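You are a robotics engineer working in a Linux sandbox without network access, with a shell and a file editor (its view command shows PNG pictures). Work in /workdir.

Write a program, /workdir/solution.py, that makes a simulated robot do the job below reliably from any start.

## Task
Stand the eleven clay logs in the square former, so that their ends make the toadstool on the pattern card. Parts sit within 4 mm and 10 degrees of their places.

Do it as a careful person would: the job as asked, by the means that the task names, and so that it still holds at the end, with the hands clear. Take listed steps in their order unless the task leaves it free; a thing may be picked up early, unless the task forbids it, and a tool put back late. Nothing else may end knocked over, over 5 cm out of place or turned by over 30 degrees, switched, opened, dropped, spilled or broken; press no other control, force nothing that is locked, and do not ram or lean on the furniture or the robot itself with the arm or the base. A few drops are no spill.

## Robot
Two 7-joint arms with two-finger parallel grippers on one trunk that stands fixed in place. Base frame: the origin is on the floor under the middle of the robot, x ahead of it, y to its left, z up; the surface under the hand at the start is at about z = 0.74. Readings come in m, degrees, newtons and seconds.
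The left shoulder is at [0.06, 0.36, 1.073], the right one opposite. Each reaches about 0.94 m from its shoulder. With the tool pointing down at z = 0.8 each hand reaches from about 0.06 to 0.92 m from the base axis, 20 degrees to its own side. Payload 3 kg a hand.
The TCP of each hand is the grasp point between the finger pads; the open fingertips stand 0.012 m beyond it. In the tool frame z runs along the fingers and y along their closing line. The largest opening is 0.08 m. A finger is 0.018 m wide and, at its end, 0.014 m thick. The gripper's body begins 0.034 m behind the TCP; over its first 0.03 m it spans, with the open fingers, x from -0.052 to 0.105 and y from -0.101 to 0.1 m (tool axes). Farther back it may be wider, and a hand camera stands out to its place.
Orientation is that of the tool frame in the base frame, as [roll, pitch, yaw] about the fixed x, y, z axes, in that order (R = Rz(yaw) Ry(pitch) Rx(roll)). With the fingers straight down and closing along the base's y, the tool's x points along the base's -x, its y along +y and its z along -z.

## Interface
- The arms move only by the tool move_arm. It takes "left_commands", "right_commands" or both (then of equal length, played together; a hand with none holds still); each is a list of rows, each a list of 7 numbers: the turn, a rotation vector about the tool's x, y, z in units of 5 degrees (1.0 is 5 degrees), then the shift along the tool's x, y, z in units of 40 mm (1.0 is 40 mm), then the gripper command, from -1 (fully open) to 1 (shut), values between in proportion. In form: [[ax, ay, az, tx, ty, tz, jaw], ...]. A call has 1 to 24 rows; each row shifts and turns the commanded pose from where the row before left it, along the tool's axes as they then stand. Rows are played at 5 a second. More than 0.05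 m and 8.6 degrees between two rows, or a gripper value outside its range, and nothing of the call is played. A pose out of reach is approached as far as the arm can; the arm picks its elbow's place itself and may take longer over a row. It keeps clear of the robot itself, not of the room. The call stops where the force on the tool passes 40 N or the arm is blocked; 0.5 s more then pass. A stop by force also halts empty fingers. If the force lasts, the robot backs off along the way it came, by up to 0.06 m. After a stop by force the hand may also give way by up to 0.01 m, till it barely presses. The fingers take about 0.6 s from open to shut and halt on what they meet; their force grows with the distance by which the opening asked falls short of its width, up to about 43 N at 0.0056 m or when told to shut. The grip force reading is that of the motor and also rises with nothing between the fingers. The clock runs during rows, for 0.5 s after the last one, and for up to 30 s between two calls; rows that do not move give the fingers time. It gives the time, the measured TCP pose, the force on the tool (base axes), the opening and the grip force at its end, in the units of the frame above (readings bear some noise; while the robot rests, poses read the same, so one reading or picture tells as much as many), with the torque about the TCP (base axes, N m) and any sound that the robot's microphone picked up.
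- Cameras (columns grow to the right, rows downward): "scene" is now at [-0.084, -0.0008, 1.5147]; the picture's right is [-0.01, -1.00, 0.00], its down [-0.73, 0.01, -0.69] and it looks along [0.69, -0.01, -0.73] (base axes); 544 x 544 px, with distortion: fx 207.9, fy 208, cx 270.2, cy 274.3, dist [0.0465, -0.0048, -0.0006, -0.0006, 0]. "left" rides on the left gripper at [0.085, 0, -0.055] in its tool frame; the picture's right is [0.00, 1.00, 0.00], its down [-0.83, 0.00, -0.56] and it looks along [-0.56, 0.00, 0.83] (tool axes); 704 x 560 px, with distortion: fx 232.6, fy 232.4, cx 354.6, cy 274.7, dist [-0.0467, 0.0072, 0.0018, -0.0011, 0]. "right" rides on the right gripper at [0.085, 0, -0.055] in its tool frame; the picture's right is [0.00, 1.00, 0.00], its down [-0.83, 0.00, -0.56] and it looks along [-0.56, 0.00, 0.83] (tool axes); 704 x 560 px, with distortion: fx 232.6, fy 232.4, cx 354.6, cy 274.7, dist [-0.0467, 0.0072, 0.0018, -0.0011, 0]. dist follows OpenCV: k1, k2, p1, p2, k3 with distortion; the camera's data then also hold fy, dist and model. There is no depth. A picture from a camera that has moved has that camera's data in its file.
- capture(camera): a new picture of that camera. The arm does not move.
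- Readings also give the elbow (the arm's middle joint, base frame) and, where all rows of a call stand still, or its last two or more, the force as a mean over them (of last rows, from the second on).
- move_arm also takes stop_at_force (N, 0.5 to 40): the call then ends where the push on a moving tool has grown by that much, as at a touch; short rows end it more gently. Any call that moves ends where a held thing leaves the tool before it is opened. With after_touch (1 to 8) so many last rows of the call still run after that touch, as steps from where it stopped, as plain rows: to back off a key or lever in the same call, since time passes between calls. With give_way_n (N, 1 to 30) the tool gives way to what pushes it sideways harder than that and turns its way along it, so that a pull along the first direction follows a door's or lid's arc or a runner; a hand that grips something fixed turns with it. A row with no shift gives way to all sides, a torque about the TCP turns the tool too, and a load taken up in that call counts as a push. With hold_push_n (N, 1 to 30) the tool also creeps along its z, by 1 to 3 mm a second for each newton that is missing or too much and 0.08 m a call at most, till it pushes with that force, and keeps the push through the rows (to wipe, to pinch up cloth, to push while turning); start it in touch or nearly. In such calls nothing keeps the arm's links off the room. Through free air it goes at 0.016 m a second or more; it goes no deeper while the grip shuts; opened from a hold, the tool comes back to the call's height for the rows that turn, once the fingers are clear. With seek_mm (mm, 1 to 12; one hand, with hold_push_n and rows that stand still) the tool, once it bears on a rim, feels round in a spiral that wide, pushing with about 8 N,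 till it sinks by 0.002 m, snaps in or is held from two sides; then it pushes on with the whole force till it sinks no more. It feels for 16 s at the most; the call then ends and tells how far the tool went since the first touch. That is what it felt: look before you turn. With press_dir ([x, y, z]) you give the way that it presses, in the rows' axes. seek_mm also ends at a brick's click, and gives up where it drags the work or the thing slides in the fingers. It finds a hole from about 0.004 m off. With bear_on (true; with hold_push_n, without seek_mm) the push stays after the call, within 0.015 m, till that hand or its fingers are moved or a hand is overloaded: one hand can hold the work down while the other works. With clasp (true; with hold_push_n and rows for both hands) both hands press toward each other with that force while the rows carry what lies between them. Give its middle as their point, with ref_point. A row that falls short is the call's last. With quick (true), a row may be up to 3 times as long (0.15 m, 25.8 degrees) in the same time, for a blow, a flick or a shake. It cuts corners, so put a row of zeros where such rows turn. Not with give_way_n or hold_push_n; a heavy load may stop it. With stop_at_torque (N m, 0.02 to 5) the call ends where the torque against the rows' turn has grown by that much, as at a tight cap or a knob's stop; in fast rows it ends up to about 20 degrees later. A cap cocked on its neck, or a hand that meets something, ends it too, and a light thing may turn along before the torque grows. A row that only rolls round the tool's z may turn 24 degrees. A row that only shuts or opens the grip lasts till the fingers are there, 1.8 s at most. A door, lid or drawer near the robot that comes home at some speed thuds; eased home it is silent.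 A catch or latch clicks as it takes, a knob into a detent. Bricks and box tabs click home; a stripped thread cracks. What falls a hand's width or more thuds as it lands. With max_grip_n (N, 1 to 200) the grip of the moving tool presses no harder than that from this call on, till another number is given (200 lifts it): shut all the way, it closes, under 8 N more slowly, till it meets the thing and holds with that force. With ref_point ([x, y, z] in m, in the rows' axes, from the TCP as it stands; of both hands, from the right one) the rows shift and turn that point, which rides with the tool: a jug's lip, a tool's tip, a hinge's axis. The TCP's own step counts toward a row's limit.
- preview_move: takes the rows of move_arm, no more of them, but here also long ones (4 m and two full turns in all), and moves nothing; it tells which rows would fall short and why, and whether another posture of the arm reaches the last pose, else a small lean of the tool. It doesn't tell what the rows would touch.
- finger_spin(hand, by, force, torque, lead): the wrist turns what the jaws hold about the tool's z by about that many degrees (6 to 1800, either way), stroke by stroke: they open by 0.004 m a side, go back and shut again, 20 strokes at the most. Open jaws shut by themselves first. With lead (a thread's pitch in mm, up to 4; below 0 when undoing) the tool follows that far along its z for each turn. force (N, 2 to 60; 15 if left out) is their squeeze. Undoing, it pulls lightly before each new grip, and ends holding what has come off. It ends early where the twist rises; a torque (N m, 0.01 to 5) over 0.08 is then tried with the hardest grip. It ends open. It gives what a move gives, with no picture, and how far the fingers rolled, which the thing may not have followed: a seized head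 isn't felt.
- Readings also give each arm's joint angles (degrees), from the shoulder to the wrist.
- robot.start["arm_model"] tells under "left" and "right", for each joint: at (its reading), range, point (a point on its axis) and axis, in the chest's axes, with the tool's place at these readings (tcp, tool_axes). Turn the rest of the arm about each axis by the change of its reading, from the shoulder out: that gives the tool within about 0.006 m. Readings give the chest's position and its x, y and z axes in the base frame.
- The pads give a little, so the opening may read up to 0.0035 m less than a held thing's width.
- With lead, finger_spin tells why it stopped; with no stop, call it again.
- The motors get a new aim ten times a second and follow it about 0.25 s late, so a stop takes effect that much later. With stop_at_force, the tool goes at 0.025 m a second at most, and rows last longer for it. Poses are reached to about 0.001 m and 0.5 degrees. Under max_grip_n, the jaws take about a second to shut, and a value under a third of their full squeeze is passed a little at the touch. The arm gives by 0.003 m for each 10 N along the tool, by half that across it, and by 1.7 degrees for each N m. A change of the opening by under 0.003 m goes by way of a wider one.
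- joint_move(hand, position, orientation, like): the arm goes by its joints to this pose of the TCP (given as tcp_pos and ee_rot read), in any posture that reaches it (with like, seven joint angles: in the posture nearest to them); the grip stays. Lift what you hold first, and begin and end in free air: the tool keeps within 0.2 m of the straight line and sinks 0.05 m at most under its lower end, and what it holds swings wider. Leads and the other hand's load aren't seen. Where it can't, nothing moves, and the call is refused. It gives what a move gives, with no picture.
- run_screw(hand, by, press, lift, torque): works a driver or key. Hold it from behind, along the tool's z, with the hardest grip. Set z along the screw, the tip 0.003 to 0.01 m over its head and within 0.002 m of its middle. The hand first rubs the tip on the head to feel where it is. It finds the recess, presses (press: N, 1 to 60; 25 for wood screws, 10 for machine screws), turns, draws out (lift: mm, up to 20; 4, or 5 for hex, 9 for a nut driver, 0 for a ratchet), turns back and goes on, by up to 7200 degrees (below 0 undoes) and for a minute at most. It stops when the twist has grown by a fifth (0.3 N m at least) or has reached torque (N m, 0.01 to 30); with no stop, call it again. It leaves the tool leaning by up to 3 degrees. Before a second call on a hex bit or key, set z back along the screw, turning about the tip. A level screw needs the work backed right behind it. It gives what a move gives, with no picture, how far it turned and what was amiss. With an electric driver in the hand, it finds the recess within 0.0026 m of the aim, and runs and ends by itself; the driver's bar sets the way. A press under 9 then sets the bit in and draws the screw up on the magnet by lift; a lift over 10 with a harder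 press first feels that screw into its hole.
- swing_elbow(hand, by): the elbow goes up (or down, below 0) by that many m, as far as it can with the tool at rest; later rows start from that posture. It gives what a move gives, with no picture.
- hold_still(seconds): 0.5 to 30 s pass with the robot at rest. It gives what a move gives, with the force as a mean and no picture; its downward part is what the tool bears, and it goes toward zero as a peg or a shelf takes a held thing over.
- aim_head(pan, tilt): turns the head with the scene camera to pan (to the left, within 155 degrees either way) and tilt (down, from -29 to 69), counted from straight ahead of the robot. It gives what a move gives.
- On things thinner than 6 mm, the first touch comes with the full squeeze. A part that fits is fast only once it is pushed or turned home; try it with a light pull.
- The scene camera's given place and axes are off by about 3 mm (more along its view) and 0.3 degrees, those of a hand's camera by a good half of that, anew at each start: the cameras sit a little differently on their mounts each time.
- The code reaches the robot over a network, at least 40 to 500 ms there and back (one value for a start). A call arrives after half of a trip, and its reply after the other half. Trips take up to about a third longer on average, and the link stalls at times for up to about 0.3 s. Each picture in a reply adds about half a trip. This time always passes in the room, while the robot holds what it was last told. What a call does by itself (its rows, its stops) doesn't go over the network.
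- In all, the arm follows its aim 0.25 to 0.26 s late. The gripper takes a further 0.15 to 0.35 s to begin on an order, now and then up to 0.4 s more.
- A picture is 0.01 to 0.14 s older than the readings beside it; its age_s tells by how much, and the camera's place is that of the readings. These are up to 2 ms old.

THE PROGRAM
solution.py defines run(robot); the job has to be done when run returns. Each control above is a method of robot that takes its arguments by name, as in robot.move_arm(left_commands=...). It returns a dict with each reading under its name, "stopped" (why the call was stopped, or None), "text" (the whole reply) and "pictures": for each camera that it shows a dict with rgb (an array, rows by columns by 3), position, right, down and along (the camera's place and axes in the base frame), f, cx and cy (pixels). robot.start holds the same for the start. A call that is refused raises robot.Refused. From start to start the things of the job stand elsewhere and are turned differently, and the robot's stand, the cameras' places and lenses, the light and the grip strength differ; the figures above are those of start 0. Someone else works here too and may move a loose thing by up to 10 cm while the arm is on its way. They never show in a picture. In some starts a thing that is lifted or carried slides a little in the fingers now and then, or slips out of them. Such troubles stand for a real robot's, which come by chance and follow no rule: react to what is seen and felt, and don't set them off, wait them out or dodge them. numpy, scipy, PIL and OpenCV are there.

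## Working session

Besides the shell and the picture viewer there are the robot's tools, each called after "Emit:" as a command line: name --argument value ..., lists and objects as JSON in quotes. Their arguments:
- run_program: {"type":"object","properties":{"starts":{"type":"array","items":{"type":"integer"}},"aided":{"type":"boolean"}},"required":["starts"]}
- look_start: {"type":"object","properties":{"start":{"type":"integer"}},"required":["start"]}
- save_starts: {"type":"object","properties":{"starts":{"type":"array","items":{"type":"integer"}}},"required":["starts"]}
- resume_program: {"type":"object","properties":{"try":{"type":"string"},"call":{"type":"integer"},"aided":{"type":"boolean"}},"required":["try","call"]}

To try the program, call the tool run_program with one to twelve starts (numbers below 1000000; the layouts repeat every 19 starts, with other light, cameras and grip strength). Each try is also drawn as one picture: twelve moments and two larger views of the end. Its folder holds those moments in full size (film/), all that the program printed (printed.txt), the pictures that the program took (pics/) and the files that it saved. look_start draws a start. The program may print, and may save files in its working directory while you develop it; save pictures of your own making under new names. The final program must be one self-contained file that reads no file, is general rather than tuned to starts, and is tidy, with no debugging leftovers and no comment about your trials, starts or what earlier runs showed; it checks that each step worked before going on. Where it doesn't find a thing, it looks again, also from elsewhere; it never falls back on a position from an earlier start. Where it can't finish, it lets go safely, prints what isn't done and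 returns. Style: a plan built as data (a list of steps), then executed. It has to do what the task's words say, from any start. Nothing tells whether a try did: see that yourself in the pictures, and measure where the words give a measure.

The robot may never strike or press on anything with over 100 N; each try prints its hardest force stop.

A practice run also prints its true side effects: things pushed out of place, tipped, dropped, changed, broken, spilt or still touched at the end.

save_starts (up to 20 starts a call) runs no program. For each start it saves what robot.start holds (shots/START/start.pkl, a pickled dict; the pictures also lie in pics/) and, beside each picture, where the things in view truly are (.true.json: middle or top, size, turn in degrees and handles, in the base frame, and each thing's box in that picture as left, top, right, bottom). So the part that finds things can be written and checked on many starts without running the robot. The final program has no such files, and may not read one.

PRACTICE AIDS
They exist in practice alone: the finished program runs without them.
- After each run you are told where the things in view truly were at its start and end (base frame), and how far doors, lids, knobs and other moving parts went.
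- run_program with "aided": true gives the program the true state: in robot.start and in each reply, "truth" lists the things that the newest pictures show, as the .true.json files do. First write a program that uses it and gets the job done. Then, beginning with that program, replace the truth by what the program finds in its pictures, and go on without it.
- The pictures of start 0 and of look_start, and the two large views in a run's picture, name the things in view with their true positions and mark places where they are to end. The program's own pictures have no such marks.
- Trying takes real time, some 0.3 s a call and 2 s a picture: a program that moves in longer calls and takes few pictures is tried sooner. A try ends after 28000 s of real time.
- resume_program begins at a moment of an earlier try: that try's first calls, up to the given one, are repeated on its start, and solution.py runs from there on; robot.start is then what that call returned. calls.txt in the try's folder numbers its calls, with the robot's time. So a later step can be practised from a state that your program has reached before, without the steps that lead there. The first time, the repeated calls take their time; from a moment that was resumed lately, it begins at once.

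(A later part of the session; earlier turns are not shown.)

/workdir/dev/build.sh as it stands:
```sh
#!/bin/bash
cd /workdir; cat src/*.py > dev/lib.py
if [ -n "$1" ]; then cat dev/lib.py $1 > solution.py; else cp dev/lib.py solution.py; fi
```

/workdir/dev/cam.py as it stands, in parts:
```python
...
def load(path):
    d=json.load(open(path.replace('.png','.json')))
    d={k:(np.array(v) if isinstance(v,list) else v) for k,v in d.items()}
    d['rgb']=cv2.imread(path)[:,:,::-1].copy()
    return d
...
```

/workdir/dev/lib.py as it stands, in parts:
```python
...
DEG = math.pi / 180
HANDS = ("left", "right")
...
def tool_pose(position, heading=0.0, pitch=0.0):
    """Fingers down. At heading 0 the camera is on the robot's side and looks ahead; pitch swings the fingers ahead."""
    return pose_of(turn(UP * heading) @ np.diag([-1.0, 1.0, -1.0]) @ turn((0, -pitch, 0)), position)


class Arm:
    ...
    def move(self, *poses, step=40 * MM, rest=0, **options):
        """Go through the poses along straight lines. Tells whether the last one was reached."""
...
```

Emit:
run_program --starts '[3]' --aided true

```text
start 3: the program ran to its end; ended at 247 s after 146 calls; force stops 1, the hardest at 40 N; side effects: none; picture: runs/006_start3/film.png
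truly, at the start (base frame, m): square cane former middle [0.428, 0.003, 0.756], turned 112.0 degrees; dark green clay log middle [0.698, 0.125, 0.76], turned -100.0 degrees; light green clay log middle [0.598, 0.128, 0.76], turned -159.0 degrees; small blue clay log middle [0.753, 0.097, 0.76], turned 94.0 degrees; cream clay log middle [0.728, -0.023, 0.76], turned 91.0 degrees; large blue clay log middle [0.642, 0.0, 0.76], turned 41.0 degrees; brown clay log middle [0.601, 0.215, 0.76], turned -50.0 degrees; small red clay log middle [0.724, 0.021, 0.76], turned 54.0 degrees; large red clay log middle [0.58, 0.012, 0.76], turned -3.0 degrees; medium red clay log middle [0.762, -0.071, 0.76], turned 34.0 degrees; yellow clay log middle [0.773, 0.01, 0.76], turned -130.0 degrees; curved blue clay log middle [0.593, -0.096, 0.76], turned -143.0 degrees; blue garden seat middle [0.599, 0.41, 0.755], turned -102.0 degrees; stone well middle [0.537, 0.41, 0.75], turned -90.0 degrees; tiny purple toadstool middle [0.469, 0.412, 0.758], turned -90.0 degrees; picket fence middle [0.652, 0.407, 0.755], turned -84.0 degrees
truly, at the end (base frame, m): square cane former middle [0.428, 0.003, 0.756], turned 112.0 degrees; dark green clay log middle [0.694, 0.126, 0.76], turned -98.0 degrees; light green clay log middle [0.597, 0.13, 0.76], turned -159.0 degrees; small blue clay log middle [0.753, 0.098, 0.76], turned 95.0 degrees; cream clay log middle [0.728, -0.024, 0.76], turned 90.0 degrees; large blue clay log middle [0.681, 0.086, 0.76], turned 38.0 degrees; brown clay log middle [0.6, 0.216, 0.76], turned -49.0 degrees; small red clay log middle [0.724, 0.021, 0.76], turned 53.0 degrees; large red clay log middle [0.579, 0.012, 0.76], turned -3.0 degrees; medium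 red clay log middle [0.761, -0.071, 0.76], turned 34.0 degrees; yellow clay log middle [0.773, 0.01, 0.76], turned -130.0 degrees; curved blue clay log middle [0.592, -0.094, 0.76], turned -145.0 degrees; tiny purple toadstool middle [0.469, 0.412, 0.758], turned -90.0 degrees; stone well middle [0.537, 0.41, 0.75], turned -90.0 degrees; tiny yellow toadstool middle [0.482, 0.477, 0.758], turned -90.0 degrees; baking pin middle [0.622, -0.335, 0.818], turned -90.0 degrees
0.3, -0.7, 0.4]) 0.86 None F [-0.1, 0.2, -0.5]
    drop 5.7 moved (log axes) ([0.6, -0.6, 0.0], [-0.0, -0.0, 1.1]) 0.83 open 0.0167
small blue 0.86 arrive ([0.2, 0.3, 0.3], [-0.0, -0.0, 0.1]) width 0.0252 25.9 inhand ([0.5, 0.3, -1.0], [0.0, -0.3, 0.0]) 0.92 None F [-0.9, -0.5, -0.6]
    drop 8.5 moved (log axes) ([-0.1, -0.5, 0.0], [0.0, -0.0, 0.4]) 0.86 open 0.0311
dark green 0.82 arrive ([1.3, -0.3, 0.5], [0.0, 0.0, 0.1]) width 0.0115 12 inhand ([0.1, 0.3, -0.5], [-2.1, 1.0, -0.7]) 0.91 None F [-0.1, 0.8, 0.1]
    drop 8.1 moved (log axes) ([-0.9, -3.8, 0.0], [-0.0, 0.0, 1.3]) 0.82 open 0.0176
light green 0.8 arrive ([0.9, -0.7, -0.0], [0.1, 0.0, 0.3]) width 0.0117 12 inhand ([1.2, 0.4, -1.4], [-1.8, -0.5, -1.5]) 0.9 None F [0.1, 0.1, -0.3]
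    drop 9.8 moved (log axes) ([-0.9, -0.5, 0.0], [-0.0, -0.0, -1.2]) 0.85 open 0.018
right [ 0.08543219  0.0005866  -0.05761663] [np.float64(0.82), np.float64(0.75), np.float64(0.84), np.float64(0.86), np.float64(0.88), np.float64(0.87), np.float64(0.91), np.float64(0.82), np.float64(0.92), np.float64(0.89), np.float64(0.88)]
yellow 0.87 arrive ([-4.8, -1.7, 50.1], [0.1, -0.3, 2.8]) width 0.0 14.7 inhand ([0.4, 0.6, 1.8], [-0.2, -0.6, -0.6]) 0.9 None F [-0.1, -0.3, 1.3]
    drop -9.6 moved (log axes) ([0.1, 0.3, 0.0], [-0.0, 0.0, 0.8]) 0.89 open 0.006
curved blue 0.82 arrive ([-0.7, 0.6, -1.2], [0.1, -0.1, 0.1]) width 0.0144 14.7 inhand ([0.4, 1.2, 0.3], [-1.3, 0.7, -1.1]) 0.89 None F [0.1, -0.3, -0.1]
    drop 8.2 moved (log axes) ([-1.0, -2.4, 0.0], [0.0, -0.0, -2.9]) 0.81 open 0.0203
large red 0.88 arrive ([0.7, 0.7, -2.0], [-0.1, 0.1, 0.1]) width 0.028 28 inhand ([-0.3, 0.7, 0.3], [-0.1, -0.2, -0.1]) 0.85 None F [0.2, 1.0, -0.7]
    drop 8.1 moved (log axes) ([-0.3, -0.3, -0.0], [-0.0, -0.0, -0.2]) 0.89 open 0.0338
medium red 0.93 arrive ([0.1, -0.4, -0.8], [-0.1, 0.0, 0.2]) width 0.0222 22.7 inhand ([-0.4, -0.4, 0.2], [0.4, 0.0, -0.4]) 0.93 None F [-0.9, -0.3, 0.0]
    drop 7.7 moved (log axes) ([-0.4, -0.1, -0.0], [-0.0, -0.0, -0.1]) 0.93 open 0.028
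cream 0.75 arrive ([-0.6, -0.2, -1.4], [0.1, 0.1, 0.2]) width 0.0168 17 inhand ([-0.5, -0.3, 0.2], [-0.7, 0.3, 0.0]) 0.83 None F [-0.5, -0.5, 0.3]
    drop 8.0 moved (log axes) ([0.3, 0.3, 0.0], [-0.0, -0.0, -0.8]) 0.79 open 0.0226
large blue 0.91 arrive ([-10.5, -24.4, 7.3], [-0.1, 0.0, 0.9]) width 0.0 29 inhand ([-0.8, -0.2, 0.1], [1.7, -0.3, -1.8]) 0.17 None F [0.7, 0.4, -0.2]
    drop 1.6 moved (log axes) ([1.1, 0.5, -0.0], [-0.0, -0.0, 13.7]) 0.16 open 0.0059
```

```bash
cd /workdir; cat runs/006*/printed.txt
```

```text
left [ 0.08721087  0.00066086 -0.05810182] [np.float64(0.82), np.float64(0.77), np.float64(0.86), np.float64(0.84), np.float64(0.78), np.float64(0.88), np.float64(0.93), np.float64(0.66), np.float64(0.92), np.float64(0.88), np.float64(0.82)]
small red 0.87 arrive ([0.8, -0.4, 1.4], [0.0, 0.0, 0.3]) width 0.0214 22.5 inhand ([-0.6, -0.6, 0.0], [-0.1, -0.1, -0.3]) 0.86 None F [0.0, 0.4, 0.1]
    drop 7.5 moved (log axes) ([-0.0, -0.3, -0.0], [-0.0, 0.0, -0.7]) 0.87 open 0.0279
brown 0.83 arrive ([0.7, -1.5, -0.5], [-0.1, 0.1, 0.1]) width 0.0103 11 inhand ([0.5, -0.6, 3.0], [0.3, -0.7, 0.4]) 0.86 None F [-0.1, 0.2, -0.5]
    drop 5.7 moved (log axes) ([0.6, -0.6, 0.0], [-0.0, -0.0, 1.1]) 0.83 open 0.0167
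small blue 0.86 arrive ([0.2, 0.3, 0.3], [-0.0, -0.0, 0.1]) width 0.0252 25.9 inhand ([0.5, 0.3, -1.0], [0.0, -0.3, 0.0]) 0.92 None F [-0.9, -0.5, -0.6]
    drop 8.5 moved (log axes) ([-0.1, -0.5, 0.0], [0.0, -0.0, 0.4]) 0.86 open 0.0311
dark green 0.82 arrive ([1.3, -0.3, 0.5], [0.0, 0.0, 0.1]) width 0.0115 12 inhand ([0.1, 0.3, -0.5], [-2.1, 1.0, -0.7]) 0.91 None F [-0.1, 0.8, 0.1]
    drop 8.1 moved (log axes) ([-0.9, -3.8, 0.0], [-0.0, 0.0, 1.3]) 0.82 open 0.0176
light green 0.8 arrive ([0.9, -0.7, -0.0], [0.1, 0.0, 0.3]) width 0.0117 12 inhand ([1.2, 0.4, -1.4], [-1.8, -0.5, -1.5]) 0.9 None F [0.1, 0.1, -0.3]
    drop 9.8 moved (log axes) ([-0.9, -0.5, 0.0], [-0.0, -0.0, -1.2]) 0.85 open 0.018
right [ 0.08543219  0.0005866  -0.05761663] [np.float64(0.82), np.float64(0.75), np.float64(0.84), np.float64(0.86), np.float64(0.88), np.float64(0.87), np.float64(0.91), np.float64(0.82), np.float64(0.92), np.float64(0.89), np.float64(0.88)]
yellow 0.87 arrive ([-4.8, -1.7, 50.1], [0.1, -0.3, 2.8]) width 0.0 14.7 inhand ([0.4, 0.6, 1.8], [-0.2, -0.6, -0.6]) 0.9 None F [-0.1, -0.3, 1.3]
    drop -9.6 moved (log axes) ([0.1, 0.3, 0.0], [-0.0, 0.0, 0.8]) 0.89 open 0.006
curved blue 0.82 arrive ([-0.7, 0.6, -1.2], [0.1, -0.1, 0.1]) width 0.0144 14.7 inhand ([0.4, 1.2, 0.3], [-1.3, 0.7, -1.1]) 0.89 None F [0.1, -0.3, -0.1]
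    drop 8.2 moved (log axes) ([-1.0, -2.4, 0.0], [0.0, -0.0, -2.9]) 0.81 open 0.0203
large red 0.88 arrive ([0.7, 0.7, -2.0], [-0.1, 0.1, 0.1]) width 0.028 28 inhand ([-0.3, 0.7, 0.3], [-0.1, -0.2, -0.1]) 0.85 None F [0.2, 1.0, -0.7]
    drop 8.1 moved (log axes) ([-0.3, -0.3, -0.0], [-0.0, -0.0, -0.2]) 0.89 open 0.0338
medium red 0.93 arrive ([0.1, -0.4, -0.8], [-0.1, 0.0, 0.2]) width 0.0222 22.7 inhand ([-0.4, -0.4, 0.2], [0.4, 0.0, -0.4]) 0.93 None F [-0.9, -0.3, 0.0]
    drop 7.7 moved (log axes) ([-0.4, -0.1, -0.0], [-0.0, -0.0, -0.1]) 0.93 open 0.028
cream 0.75 arrive ([-0.6, -0.2, -1.4], [0.1, 0.1, 0.2]) width 0.0168 17 inhand ([-0.5, -0.3, 0.2], [-0.7, 0.3, 0.0]) 0.83 None F [-0.5, -0.5, 0.3]
    drop 8.0 moved (log axes) ([0.3, 0.3, 0.0], [-0.0, -0.0, -0.8]) 0.79 open 0.0226
large blue 0.91 arrive ([-10.5, -24.4, 7.3], [-0.1, 0.0, 0.9]) width 0.0 29 inhand ([-0.8, -0.2, 0.1], [1.7, -0.3, -1.8]) 0.17 None F [0.7, 0.4, -0.2]
    drop 1.6 moved (log axes) ([1.1, 0.5, -0.0], [-0.0, -0.0, 13.7]) 0.16 open 0.0059
```

```bash
cd /workdir; ls runs/006*/film; python3 - <<'E'
import sys,pickle; sys.path.insert(0,'dev')
from lib import *
D=pickle.load(open('runs/006_start3/views.pkl','rb'))
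out=[]
for tag,h,p,o,pose,m,_ in D:
    if tag in('dark green held','light green held','curved blue held','small red held','cream held'):
        out.append(np.clip(cv2.resize(p['rgb'][::-1,::-1,::-1][130:300,295:405],None,fx=3,fy=3,interpolation=cv2.INTER_CUBIC)*1.5,0,255).astype(np.uint8))
    if tag=='yellow pre': y=cv2.resize(p['rgb'][::-1,::-1,::-1],(641,510))
cv2.imwrite('v/a.png',np.hstack(out+[y])[:,:,:])
E
```

```text
00_0s.png
01_22s.png
02_42s.png
03_55s.png
04_75s.png
05_94s.png
06_112s.png
07_137s.png
08_166s.png
09_186s.png
10_219s.png
11_247s.png
```

View /workdir/v/a.png

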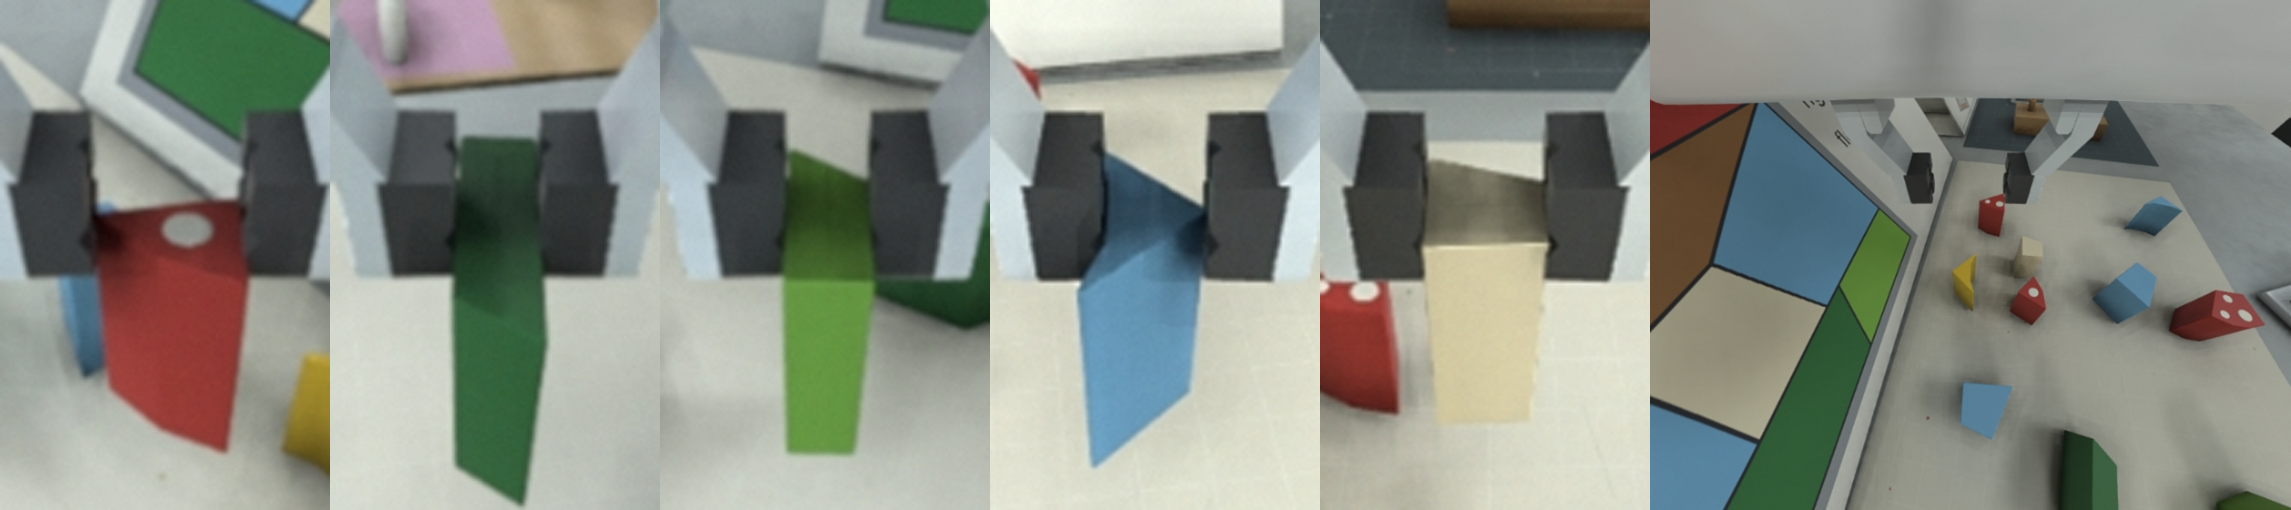

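```bash
cd /workdir; cat > dev/t_survey.py <<'E'

import pickle
def run(robot):
    A={h:Arm(robot,h) for h in HANDS}
    out=[]
    def shot(a,tag):
        r=robot.capture(camera=a.hand); out.append((tag,a.hand,r['pictures'][a.hand],a.opening,a.pose,a.mount.stated,r['truth']))
    A['left'].move(tool_pose([0.48,0.36,1.0]))
    for h,s in (('right',-1),('left',1)):
        a=A[h]
        for x,y,z,hd,p in [(0.58,0.19,0.94,40,-15),(0.56,0.08,0.96,-5,10),(0.64,0.10,0.93,-60,-20)]:
            ok=a.move(tool_pose([x,s*y,z],s*hd*DEG,p*DEG),rest=3); shot(a,'survey')
            if not ok: print('not reached',h,x,y)
        if h=='right': a.move(tool_pose([0.48,s*0.36,1.0]))
    if abs(robot.start['left_tcp_pos'][0]-0.5755)<1e-4:
        l,r=A['left'],A['right']
        l.move(tool_pose([0.5,0.2,1.0]))
        r.move(tool_pose([0.5,-0.08,1.0],0))
        l.move(tool_pose([0.5,0.08,0.97],-90*DEG,30*DEG),rest=3); shot(l,'hand'); out.append(('other',r.pose,r.opening))
        l.move(tool_pose([0.5,0.25,0.97],-90*DEG,50*DEG),rest=3); shot(l,'hand'); out.append(('other',r.pose,r.opening))
        r.move(tool_pose([0.5,-0.08,1.0],90*DEG),rest=3);shot(l,'hand'); out.append(('other',r.pose,r.opening))
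    pickle.dump(out,open('views.pkl','wb'))
E
dev/build.sh dev/t_survey.py
```

```text
(no output)
```

Emit:
run_program --starts '[0,20,21,22,23,24,25,26,27,28]' --aided true

```text
start 0: the program ran to its end; ended at 37 s after 22 calls; force stops 0; side effects: none; picture: runs/007_start0/film.png
truly, at the start (base frame, m): square cane former middle [0.712, 0.007, 0.756], turned 70.0 degrees; dark green clay log middle [0.583, -0.153, 0.76], turned -179.0 degrees; light green clay log middle [0.696, -0.138, 0.76], turned -43.0 degrees; small blue clay log middle [0.821, 0.219, 0.76], turned 35.0 degrees; cream clay log middle [0.606, -0.015, 0.76], turned 57.0 degrees; large blue clay log middle [0.478, 0.032, 0.76], turned -125.0 degrees; brown clay log middle [0.636, 0.218, 0.76], turned -69.0 degrees; small red clay log middle [0.611, -0.283, 0.76], turned 115.0 degrees; large red clay log middle [0.542, 0.023, 0.76], turned -4.0 degrees; medium red clay log middle [0.756, -0.169, 0.76], turned -27.0 degrees; yellow clay log middle [0.756, 0.186, 0.76], turned 151.0 degrees; curved blue clay log middle [0.616, 0.149, 0.76], turned 79.0 degrees; rose arch middle [0.605, 0.434, 0.768], turned -82.0 degrees; blue garden seat middle [0.599, 0.36, 0.755], turned -102.0 degrees; orange snail middle [0.546, 0.434, 0.756], turned -70.0 degrees; stone well middle [0.537, 0.36, 0.75], turned -90.0 degrees
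truly, at the end (base frame, m): square cane former middle [0.712, 0.007, 0.756], turned 70.0 degrees; dark green clay log middle [0.583, -0.153, 0.76], turned -179.0 degrees; light green clay log middle [0.696, -0.138, 0.76], turned -43.0 degrees; small blue clay log middle [0.821, 0.219, 0.76], turned 35.0 degrees; cream clay log middle [0.606, -0.015, 0.76], turned 57.0 degrees; large blue clay log middle [0.478, 0.032, 0.76], turned -125.0 degrees; brown clay log middle [0.636, 0.218, 0.76], turned -69.0 degrees; small red clay log middle [0.611, -0.283, 0.76], turned 115.0 degrees; large red clay log middle [0.542, 0.023, 0.76], turned -4.0 degrees; medium red clay log middle [0.756, -0.169, 0.76], turned -27.0 degrees; yellow clay log middle [0.756, 0.186, 0.76], turned 151.0 degrees; curved blue clay log middle [0.616, 0.149, 0.76], turned 79.0 degrees; tiny purple toadstool middle [0.469, 0.362, 0.758], turned -90.0 degrees; stone well middle [0.537, 0.36, 0.75], turned -90.0 degrees; blue garden seat middle [0.599, 0.36, 0.755], turned -102.0 degrees; tiny yellow toadstool middle [0.482, 0.427, 0.758], turned -90.0 degrees

start 20: the program ran to its end; ended at 22 s after 14 calls; force stops 0; side effects: none; picture: runs/007_start20/film.png
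truly, at the start (base frame, m): square cane former middle [0.578, -0.189, 0.756], turned -118.0 degrees; dark green clay log middle [0.739, 0.027, 0.76], turned 144.0 degrees; light green clay log middle [0.664, -0.027, 0.76], turned -132.0 degrees; small blue clay log middle [0.695, 0.151, 0.76], turned 175.0 degrees; cream clay log middle [0.54, 0.202, 0.76], turned 55.0 degrees; large blue clay log middle [0.747, -0.281, 0.76], turned 88.0 degrees; brown clay log middle [0.574, 0.08, 0.76], turned 103.0 degrees; small red clay log middle [0.72, -0.092, 0.76], turned 173.0 degrees; large red clay log middle [0.734, 0.226, 0.76], turned 178.0 degrees; medium red clay log middle [0.794, -0.192, 0.76], turned -116.0 degrees; yellow clay log middle [0.593, -0.035, 0.76], turned 151.0 degrees; curved blue clay log middle [0.649, 0.02, 0.76], turned -86.0 degrees; baking pin middle [0.622, -0.385, 0.818], turned -90.0 degrees; baking pin middle [0.672, -0.385, 0.818], turned -90.0 degrees; baking pin middle [0.722, -0.385, 0.818], turned -90.0 degrees; drilled pin block middle [0.672, -0.385, 0.754], turned -90.0 degrees
truly, at the end (base frame, m): square cane former middle [0.578, -0.189, 0.756], turned -118.0 degrees; dark green clay log middle [0.739, 0.027, 0.76], turned 144.0 degrees; light green clay log middle [0.664, -0.027, 0.76], turned -132.0 degrees; small blue clay log middle [0.695, 0.151, 0.76], turned 175.0 degrees; cream clay log middle [0.54, 0.202, 0.76], turned 55.0 degrees; large blue clay log middle [0.747, -0.281, 0.76], turned 88.0 degrees; brown clay log middle [0.574, 0.08, 0.76], turned 103.0 degrees; small red clay log middle [0.72, -0.092, 0.76], turned 173.0 degrees; large red clay log middle [0.734, 0.226, 0.76], turned 178.0 degrees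; medium red clay log middle [0.794, -0.192, 0.76], turned -116.0 degrees; yellow clay log middle [0.593, -0.035, 0.76], turned 151.0 degrees; curved blue clay log middle [0.649, 0.02, 0.76], turned -86.0 degrees; baking pin middle [0.622, -0.385, 0.818], turned -90.0 degrees; baking pin middle [0.672, -0.385, 0.818], turned -90.0 degrees; picket fence middle [0.652, 0.357, 0.755], turned -84.0 degrees; drilled pin block middle [0.672, -0.385, 0.754], turned -90.0 degrees

start 21: the program ran to its end; ended at 21 s after 14 calls; force stops 0; side effects: none; picture: runs/007_start21/film.png
truly, at the start (base frame, m): square cane former middle [0.709, 0.019, 0.756], turned 73.0 degrees; dark green clay log middle [0.581, -0.067, 0.76], turned -110.0 degrees; light green clay log middle [0.58, -0.119, 0.76], turned 173.0 degrees; small blue clay log middle [0.781, -0.12, 0.76], turned 36.0 degrees; cream clay log middle [0.61, 0.091, 0.76], turned 77.0 degrees; large blue clay log middle [0.692, -0.145, 0.76], turned -89.0 degrees; brown clay log middle [0.545, 0.041, 0.76], turned 1.0 degrees; small red clay log middle [0.431, -0.063, 0.76], turned -128.0 degrees; large red clay log middle [0.569, 0.182, 0.76], turned 87.0 degrees; medium red clay log middle [0.628, -0.174, 0.76], turned -153.0 degrees; yellow clay log middle [0.823, 0.198, 0.76], turned -128.0 degrees; curved blue clay log middle [0.466, -0.212, 0.76], turned 106.0 degrees; baking pin middle [0.622, -0.435, 0.818], turned -90.0 degrees; picket fence middle [0.652, 0.307, 0.755], turned -84.0 degrees; blue garden seat middle [0.599, 0.31, 0.755], turned -102.0 degrees; baking pin middle [0.672, -0.435, 0.818], turned -90.0 degrees
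truly, at the end (base frame, m): square cane former middle [0.709, 0.019, 0.756], turned 73.0 degrees; dark green clay log middle [0.581, -0.067, 0.76], turned -110.0 degrees; light green clay log middle [0.58, -0.119, 0.76], turned 173.0 degrees; small blue clay log middle [0.781, -0.12, 0.76], turned 36.0 degrees; cream clay log middle [0.61, 0.091, 0.76], turned 77.0 degrees; large blue clay log middle [0.692, -0.145, 0.76], turned -89.0 degrees; brown clay log middle [0.545, 0.041, 0.76], turned 1.0 degrees; small red clay log middle [0.431, -0.063, 0.76], turned -128.0 degrees; large red clay log middle [0.569, 0.182, 0.76], turned 87.0 degrees; medium red clay log middle [0.628, -0.174, 0.76], turned -153.0 degrees; yellow clay log middle [0.823, 0.198, 0.76], turned -128.0 degrees; curved blue clay log middle [0.466, -0.212, 0.76], turned 106.0 degrees; baking pin middle [0.622, -0.435, 0.818], turned -90.0 degrees; picket fence middle [0.652, 0.307, 0.755], turned -84.0 degrees; blue garden seat middle [0.599, 0.31, 0.755], turned -102.0 degrees; picket fence middle [0.699, 0.307, 0.755], turned -95.0 degrees

start 22: the program ran to its end; ended at 20 s after 14 calls; force stops 0; side effects: none; picture: runs/007_start22/film.png
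truly, at the start (base frame, m): square cane former middle [0.428, 0.003, 0.756], turned 112.0 degrees; dark green clay log middle [0.698, 0.125, 0.76], turned -100.0 degrees; light green clay log middle [0.598, 0.128, 0.76], turned -159.0 degrees; small blue clay log middle [0.753, 0.097, 0.76], turned 94.0 degrees; cream clay log middle [0.728, -0.023, 0.76], turned 91.0 degrees; large blue clay log middle [0.642, 0.0, 0.76], turned 41.0 degrees; brown clay log middle [0.601, 0.215, 0.76], turned -50.0 degrees; small red clay log middle [0.724, 0.021, 0.76], turned 54.0 degrees; large red clay log middle [0.58, 0.012, 0.76], turned -3.0 degrees; medium red clay log middle [0.762, -0.071, 0.76], turned 34.0 degrees; yellow clay log middle [0.773, 0.01, 0.76], turned -130.0 degrees; curved blue clay log middle [0.593, -0.096, 0.76], turned -143.0 degrees; baking pin middle [0.622, -0.335, 0.818], turned -90.0 degrees; baking pin middle [0.672, -0.335, 0.818], turned -90.0 degrees; tiny purple toadstool middle [0.469, 0.412, 0.758], turned -90.0 degrees; baking pin middle [0.722, -0.335, 0.818], turned -90.0 degrees
truly, at the end (base frame, m): square cane former middle [0.428, 0.003, 0.756], turned 112.0 degrees; dark green clay log middle [0.698, 0.125, 0.76], turned -100.0 degrees; light green clay log middle [0.598, 0.128, 0.76], turned -159.0 degrees; small blue clay log middle [0.753, 0.097, 0.76], turned 94.0 degrees; cream clay log middle [0.728, -0.023, 0.76], turned 91.0 degrees; large blue clay log middle [0.642, 0.0, 0.76], turned 41.0 degrees; brown clay log middle [0.601, 0.215, 0.76], turned -50.0 degrees; small red clay log middle [0.724, 0.021, 0.76], turned 54.0 degrees; large red clay log middle [0.58, 0.012, 0.76], turned -3.0 degrees; medium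 red clay log middle [0.762, -0.071, 0.76], turned 34.0 degrees; yellow clay log middle [0.773, 0.01, 0.76], turned -130.0 degrees; curved blue clay log middle [0.593, -0.096, 0.76], turned -143.0 degrees; baking pin middle [0.622, -0.335, 0.818], turned -90.0 degrees; baking pin middle [0.672, -0.335, 0.818], turned -90.0 degrees; pattern card middle [0.926, 0.012, 0.873], turned -89.0 degrees; drilled pin block middle [0.672, -0.335, 0.754], turned -90.0 degrees

start 23: the program ran to its end; ended at 24 s after 14 calls; force stops 0; side effects: none; picture: runs/007_start23/film.png
truly, at the start (base frame, m): square cane former middle [0.698, -0.104, 0.756], turned -92.0 degrees; dark green clay log middle [0.671, -0.241, 0.76], turned 48.0 degrees; light green clay log middle [0.712, 0.095, 0.76], turned 19.0 degrees; small blue clay log middle [0.615, -0.012, 0.76], turned -54.0 degrees; cream clay log middle [0.574, -0.135, 0.76], turned 156.0 degrees; large blue clay log middle [0.676, -0.371, 0.76], turned 38.0 degrees; brown clay log middle [0.54, 0.057, 0.76], turned 149.0 degrees; small red clay log middle [0.671, 0.149, 0.76], turned -151.0 degrees; large red clay log middle [0.616, 0.153, 0.76], turned -121.0 degrees; medium red clay log middle [0.586, -0.088, 0.76], turned 17.0 degrees; yellow clay log middle [0.786, 0.134, 0.76], turned -22.0 degrees; curved blue clay log middle [0.462, -0.22, 0.76], turned -6.0 degrees; rose arch middle [0.605, 0.334, 0.768], turned -82.0 degrees; blue garden seat middle [0.599, 0.26, 0.755], turned -102.0 degrees; picket fence middle [0.652, 0.257, 0.755], turned -84.0 degrees; picket fence middle [0.655, 0.334, 0.755], turned -93.0 degrees
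truly, at the end (base frame, m): square cane former middle [0.698, -0.104, 0.756], turned -92.0 degrees; dark green clay log middle [0.671, -0.241, 0.76], turned 48.0 degrees; light green clay log middle [0.712, 0.095, 0.76], turned 19.0 degrees; small blue clay log middle [0.615, -0.012, 0.76], turned -54.0 degrees; cream clay log middle [0.574, -0.135, 0.76], turned 156.0 degrees; large blue clay log middle [0.676, -0.371, 0.76], turned 38.0 degrees; brown clay log middle [0.54, 0.057, 0.76], turned 149.0 degrees; small red clay log middle [0.671, 0.149, 0.76], turned -151.0 degrees; large red clay log middle [0.616, 0.153, 0.76], turned -121.0 degrees; medium red clay log middle [0.586, -0.088, 0.76], turned 17.0 degrees; yellow clay log middle [0.786, 0.134, 0.76], turned -22.0 degrees; curved blue clay log middle [0.462, -0.22, 0.76], turned -6.0 degrees; picket fence middle [0.652, 0.257, 0.755], turned -84.0 degrees; blue garden seat middle [0.599, 0.26, 0.755], turned -102.0 degrees; picket fence middle [0.699, 0.257, 0.755], turned -95.0 degrees; stone well middle [0.537, 0.26, 0.75], turned -90.0 degrees

start 24: the program ran to its end; ended at 19 s after 14 calls; force stops 0; side effects: none; picture: runs/007_start24/film.png
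truly, at the start (base frame, m): square cane former middle [0.717, 0.045, 0.756], turned -90.0 degrees; dark green clay log middle [0.656, 0.154, 0.76], turned -163.0 degrees; light green clay log middle [0.813, 0.074, 0.76], turned -32.0 degrees; small blue clay log middle [0.542, 0.025, 0.76], turned -176.0 degrees; cream clay log middle [0.832, 0.264, 0.76], turned 83.0 degrees; large blue clay log middle [0.834, -0.069, 0.76], turned 58.0 degrees; brown clay log middle [0.52, -0.043, 0.76], turned 73.0 degrees; small red clay log middle [0.581, -0.065, 0.76], turned -124.0 degrees; large red clay log middle [0.808, 0.21, 0.76], turned 60.0 degrees; medium red clay log middle [0.676, 0.218, 0.76], turned -36.0 degrees; yellow clay log middle [0.662, -0.111, 0.76], turned -92.0 degrees; curved blue clay log middle [0.607, 0.244, 0.76], turned -85.0 degrees; tiny purple toadstool middle [0.519, 0.412, 0.758], turned -90.0 degrees; stone well middle [0.587, 0.41, 0.75], turned -90.0 degrees; tiny yellow toadstool middle [0.532, 0.477, 0.758], turned -90.0 degrees; blue garden seat middle [0.649, 0.41, 0.755], turned -102.0 degrees
truly, at the end (base frame, m): square cane former middle [0.717, 0.045, 0.756], turned -90.0 degrees; dark green clay log middle [0.656, 0.154, 0.76], turned -163.0 degrees; light green clay log middle [0.813, 0.074, 0.76], turned -32.0 degrees; small blue clay log middle [0.542, 0.025, 0.76], turned -176.0 degrees; cream clay log middle [0.832, 0.264, 0.76], turned 83.0 degrees; large blue clay log middle [0.834, -0.069, 0.76], turned 58.0 degrees; brown clay log middle [0.52, -0.043, 0.76], turned 73.0 degrees; small red clay log middle [0.581, -0.065, 0.76], turned -124.0 degrees; large red clay log middle [0.808, 0.21, 0.76], turned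 60.0 degrees; medium red clay log middle [0.676, 0.218, 0.76], turned -36.0 degrees; yellow clay log middle [0.662, -0.111, 0.76], turned -92.0 degrees; curved blue clay log middle [0.607, 0.244, 0.76], turned -85.0 degrees; baking pin middle [0.672, -0.335, 0.818], turned -90.0 degrees; baking pin middle [0.722, -0.335, 0.818], turned -90.0 degrees; drilled pin block middle [0.722, -0.335, 0.754], turned -90.0 degrees; pattern card middle [0.976, 0.045, 0.873], turned -90.0 degrees

start 25: the program ran to its end; ended at 24 s after 14 calls; force stops 0; side effects: none; picture: runs/007_start25/film.png
truly, at the start (base frame, m): square cane former middle [0.69, -0.019, 0.756], turned -111.0 degrees; dark green clay log middle [0.689, -0.149, 0.76], turned 179.0 degrees; light green clay log middle [0.68, -0.204, 0.76], turned 66.0 degrees; small blue clay log middle [0.554, 0.088, 0.76], turned -13.0 degrees; cream clay log middle [0.683, -0.279, 0.76], turned 28.0 degrees; large blue clay log middle [0.762, -0.358, 0.76], turned -47.0 degrees; brown clay log middle [0.531, -0.166, 0.76], turned 145.0 degrees; small red clay log middle [0.824, -0.171, 0.76], turned 78.0 degrees; large red clay log middle [0.837, -0.015, 0.76], turned 156.0 degrees; medium red clay log middle [0.539, -0.005, 0.76], turned 142.0 degrees; yellow clay log middle [0.73, 0.114, 0.76], turned 49.0 degrees; curved blue clay log middle [0.606, -0.16, 0.76], turned 93.0 degrees; tiny purple toadstool middle [0.519, 0.312, 0.758], turned -90.0 degrees; stone well middle [0.587, 0.31, 0.75], turned -90.0 degrees; blue garden seat middle [0.649, 0.31, 0.755], turned -102.0 degrees; picket fence middle [0.702, 0.307, 0.755], turned -84.0 degrees
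truly, at the end (base frame, m): square cane former middle [0.69, -0.019, 0.756], turned -111.0 degrees; dark green clay log middle [0.689, -0.149, 0.76], turned 179.0 degrees; light green clay log middle [0.68, -0.204, 0.76], turned 66.0 degrees; small blue clay log middle [0.554, 0.088, 0.76], turned -13.0 degrees; cream clay log middle [0.683, -0.279, 0.76], turned 28.0 degrees; large blue clay log middle [0.762, -0.358, 0.76], turned -47.0 degrees; brown clay log middle [0.531, -0.166, 0.76], turned 145.0 degrees; small red clay log middle [0.824, -0.171, 0.76], turned 78.0 degrees; large red clay log middle [0.837, -0.015, 0.76], turned 156.0 degrees; medium red clay log middle [0.539, -0.005, 0.76], turned 142.0 degrees; yellow clay log middle [0.73, 0.114, 0.76], turned 49.0 degrees; curved blue clay log middle [0.606, -0.16, 0.76], turned 93.0 degrees; blue garden seat middle [0.649, 0.31, 0.755], turned -102.0 degrees; picket fence middle [0.702, 0.307, 0.755], turned -84.0 degrees; stone well middle [0.587, 0.31, 0.75], turned -90.0 degrees; picket fence middle [0.749, 0.307, 0.755], turned -95.0 degrees

start 26: the program ran to its end; ended at 24 s after 14 calls; force stops 0; side effects: none; picture: runs/007_start26/film.png
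truly, at the start (base frame, m): square cane former middle [0.763, 0.036, 0.756], turned -70.0 degrees; dark green clay log middle [0.638, 0.172, 0.76], turned -148.0 degrees; light green clay log middle [0.541, 0.348, 0.76], turned 104.0 degrees; small blue clay log middle [0.603, 0.247, 0.76], turned 75.0 degrees; cream clay log middle [0.575, 0.08, 0.76], turned 54.0 degrees; large blue clay log middle [0.812, -0.084, 0.76], turned 163.0 degrees; brown clay log middle [0.579, 0.031, 0.76], turned 157.0 degrees; small red clay log middle [0.692, -0.079, 0.76], turned 95.0 degrees; large red clay log middle [0.753, 0.149, 0.76], turned 167.0 degrees; medium red clay log middle [0.638, 0.104, 0.76], turned 117.0 degrees; yellow clay log middle [0.745, 0.319, 0.76], turned -73.0 degrees; curved blue clay log middle [0.564, 0.149, 0.76], turned 33.0 degrees; baking pin middle [0.672, -0.285, 0.818], turned -90.0 degrees; baking pin middle [0.722, -0.285, 0.818], turned -90.0 degrees; drilled pin block middle [0.722, -0.285, 0.754], turned -90.0 degrees; baking pin middle [0.772, -0.285, 0.818], turned -90.0 degrees
truly, at the end (base frame, m): square cane former middle [0.763, 0.036, 0.756], turned -70.0 degrees; dark green clay log middle [0.638, 0.172, 0.76], turned -148.0 degrees; light green clay log middle [0.541, 0.348, 0.76], turned 104.0 degrees; small blue clay log middle [0.603, 0.247, 0.76], turned 75.0 degrees; cream clay log middle [0.575, 0.08, 0.76], turned 54.0 degrees; large blue clay log middle [0.812, -0.084, 0.76], turned 163.0 degrees; brown clay log middle [0.579, 0.031, 0.76], turned 157.0 degrees; small red clay log middle [0.692, -0.079, 0.76], turned 95.0 degrees; large red clay log middle [0.753, 0.149, 0.76], turned 167.0 degrees; medium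 red clay log middle [0.638, 0.104, 0.76], turned 117.0 degrees; yellow clay log middle [0.745, 0.319, 0.76], turned -73.0 degrees; curved blue clay log middle [0.564, 0.149, 0.76], turned 33.0 degrees; baking pin middle [0.672, -0.285, 0.818], turned -90.0 degrees; baking pin middle [0.722, -0.285, 0.818], turned -90.0 degrees; pattern card middle [0.975, 0.118, 0.873], turned -91.0 degrees; drilled pin block middle [0.722, -0.285, 0.754], turned -90.0 degrees

start 27: the program ran to its end; ended at 21 s after 14 calls; force stops 0; side effects: none; picture: runs/007_start27/film.png
truly, at the start (base frame, m): square cane former middle [0.697, 0.161, 0.756], turned -31.0 degrees; dark green clay log middle [0.528, -0.108, 0.76], turned 79.0 degrees; light green clay log middle [0.429, 0.111, 0.76], turned -35.0 degrees; small blue clay log middle [0.652, -0.061, 0.76], turned 129.0 degrees; cream clay log middle [0.499, 0.062, 0.76], turned -45.0 degrees; large blue clay log middle [0.627, -0.181, 0.76], turned 62.0 degrees; brown clay log middle [0.489, 0.297, 0.76], turned -108.0 degrees; small red clay log middle [0.685, 0.304, 0.76], turned 56.0 degrees; large red clay log middle [0.687, 0.03, 0.76], turned 166.0 degrees; medium red clay log middle [0.709, -0.159, 0.76], turned 103.0 degrees; yellow clay log middle [0.755, -0.018, 0.76], turned 170.0 degrees; curved blue clay log middle [0.553, 0.171, 0.76], turned -73.0 degrees; tiny purple toadstool middle [0.469, 0.412, 0.758], turned -90.0 degrees; stone well middle [0.537, 0.41, 0.75], turned -90.0 degrees; baking pin middle [0.622, -0.335, 0.818], turned -90.0 degrees; blue garden seat middle [0.599, 0.41, 0.755], turned -102.0 degrees
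truly, at the end (base frame, m): square cane former middle [0.697, 0.161, 0.756], turned -31.0 degrees; dark green clay log middle [0.528, -0.108, 0.76], turned 79.0 degrees; light green clay log middle [0.429, 0.111, 0.76], turned -35.0 degrees; small blue clay log middle [0.652, -0.061, 0.76], turned 129.0 degrees; cream clay log middle [0.499, 0.062, 0.76], turned -45.0 degrees; large blue clay log middle [0.627, -0.181, 0.76], turned 62.0 degrees; brown clay log middle [0.489, 0.297, 0.76], turned -108.0 degrees; small red clay log middle [0.685, 0.304, 0.76], turned 56.0 degrees; large red clay log middle [0.687, 0.03, 0.76], turned 166.0 degrees; medium red clay log middle [0.709, -0.159, 0.76], turned 103.0 degrees; yellow clay log middle [0.755, -0.018, 0.76], turned 170.0 degrees; curved blue clay log middle [0.553, 0.171, 0.76], turned -73.0 degrees; baking pin middle [0.622, -0.335, 0.818], turned -90.0 degrees; baking pin middle [0.672, -0.335, 0.818], turned -90.0 degrees; pattern card middle [0.926, 0.045, 0.873], turned -90.0 degrees; drilled pin block middle [0.672, -0.335, 0.754], turned -90.0 degrees

start 28: the program ran to its end; ended at 22 s after 14 calls; force stops 0; side effects: none; picture: runs/007_start28/film.png
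truly, at the start (base frame, m): square cane former middle [0.738, 0.1, 0.756], turned -114.0 degrees; dark green clay log middle [0.503, -0.25, 0.76], turned -166.0 degrees; light green clay log middle [0.597, 0.179, 0.76], turned 148.0 degrees; small blue clay log middle [0.778, -0.027, 0.76], turned 140.0 degrees; cream clay log middle [0.665, -0.158, 0.76], turned 43.0 degrees; large blue clay log middle [0.673, -0.27, 0.76], turned -141.0 degrees; brown clay log middle [0.466, -0.062, 0.76], turned 83.0 degrees; small red clay log middle [0.603, 0.012, 0.76], turned -114.0 degrees; large red clay log middle [0.546, -0.001, 0.76], turned 69.0 degrees; medium red clay log middle [0.677, -0.096, 0.76], turned -63.0 degrees; yellow clay log middle [0.479, 0.085, 0.76], turned 133.0 degrees; curved blue clay log middle [0.725, -0.224, 0.76], turned 103.0 degrees; tiny purple toadstool middle [0.469, 0.362, 0.758], turned -90.0 degrees; stone well middle [0.537, 0.36, 0.75], turned -90.0 degrees; blue garden seat middle [0.599, 0.36, 0.755], turned -102.0 degrees; tiny yellow toadstool middle [0.482, 0.427, 0.758], turned -90.0 degrees
truly, at the end (base frame, m): square cane former middle [0.738, 0.1, 0.756], turned -114.0 degrees; dark green clay log middle [0.503, -0.25, 0.76], turned -166.0 degrees; light green clay log middle [0.597, 0.179, 0.76], turned 148.0 degrees; small blue clay log middle [0.778, -0.027, 0.76], turned 140.0 degrees; cream clay log middle [0.665, -0.158, 0.76], turned 43.0 degrees; large blue clay log middle [0.673, -0.27, 0.76], turned -141.0 degrees; brown clay log middle [0.466, -0.062, 0.76], turned 83.0 degrees; small red clay log middle [0.603, 0.012, 0.76], turned -114.0 degrees; large red clay log middle [0.546, -0.001, 0.76],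 turned 69.0 degrees; medium red clay log middle [0.677, -0.096, 0.76], turned -63.0 degrees; yellow clay log middle [0.479, 0.085, 0.76], turned 133.0 degrees; curved blue clay log middle [0.725, -0.224, 0.76], turned 103.0 degrees; baking pin middle [0.622, -0.385, 0.818], turned -90.0 degrees; baking pin middle [0.672, -0.385, 0.818], turned -90.0 degrees; picket fence middle [0.652, 0.357, 0.755], turned -84.0 degrees; drilled pin block middle [0.672, -0.385, 0.754], turned -90.0 degrees
```

```bash
cd /workdir; ls runs
```

```text
002_start0
003_start3
004_start0
005_start0
006_start3
007_start0
007_start20
007_start21
007_start22
007_start23
007_start24
007_start25
007_start26
007_start27
007_start28
```

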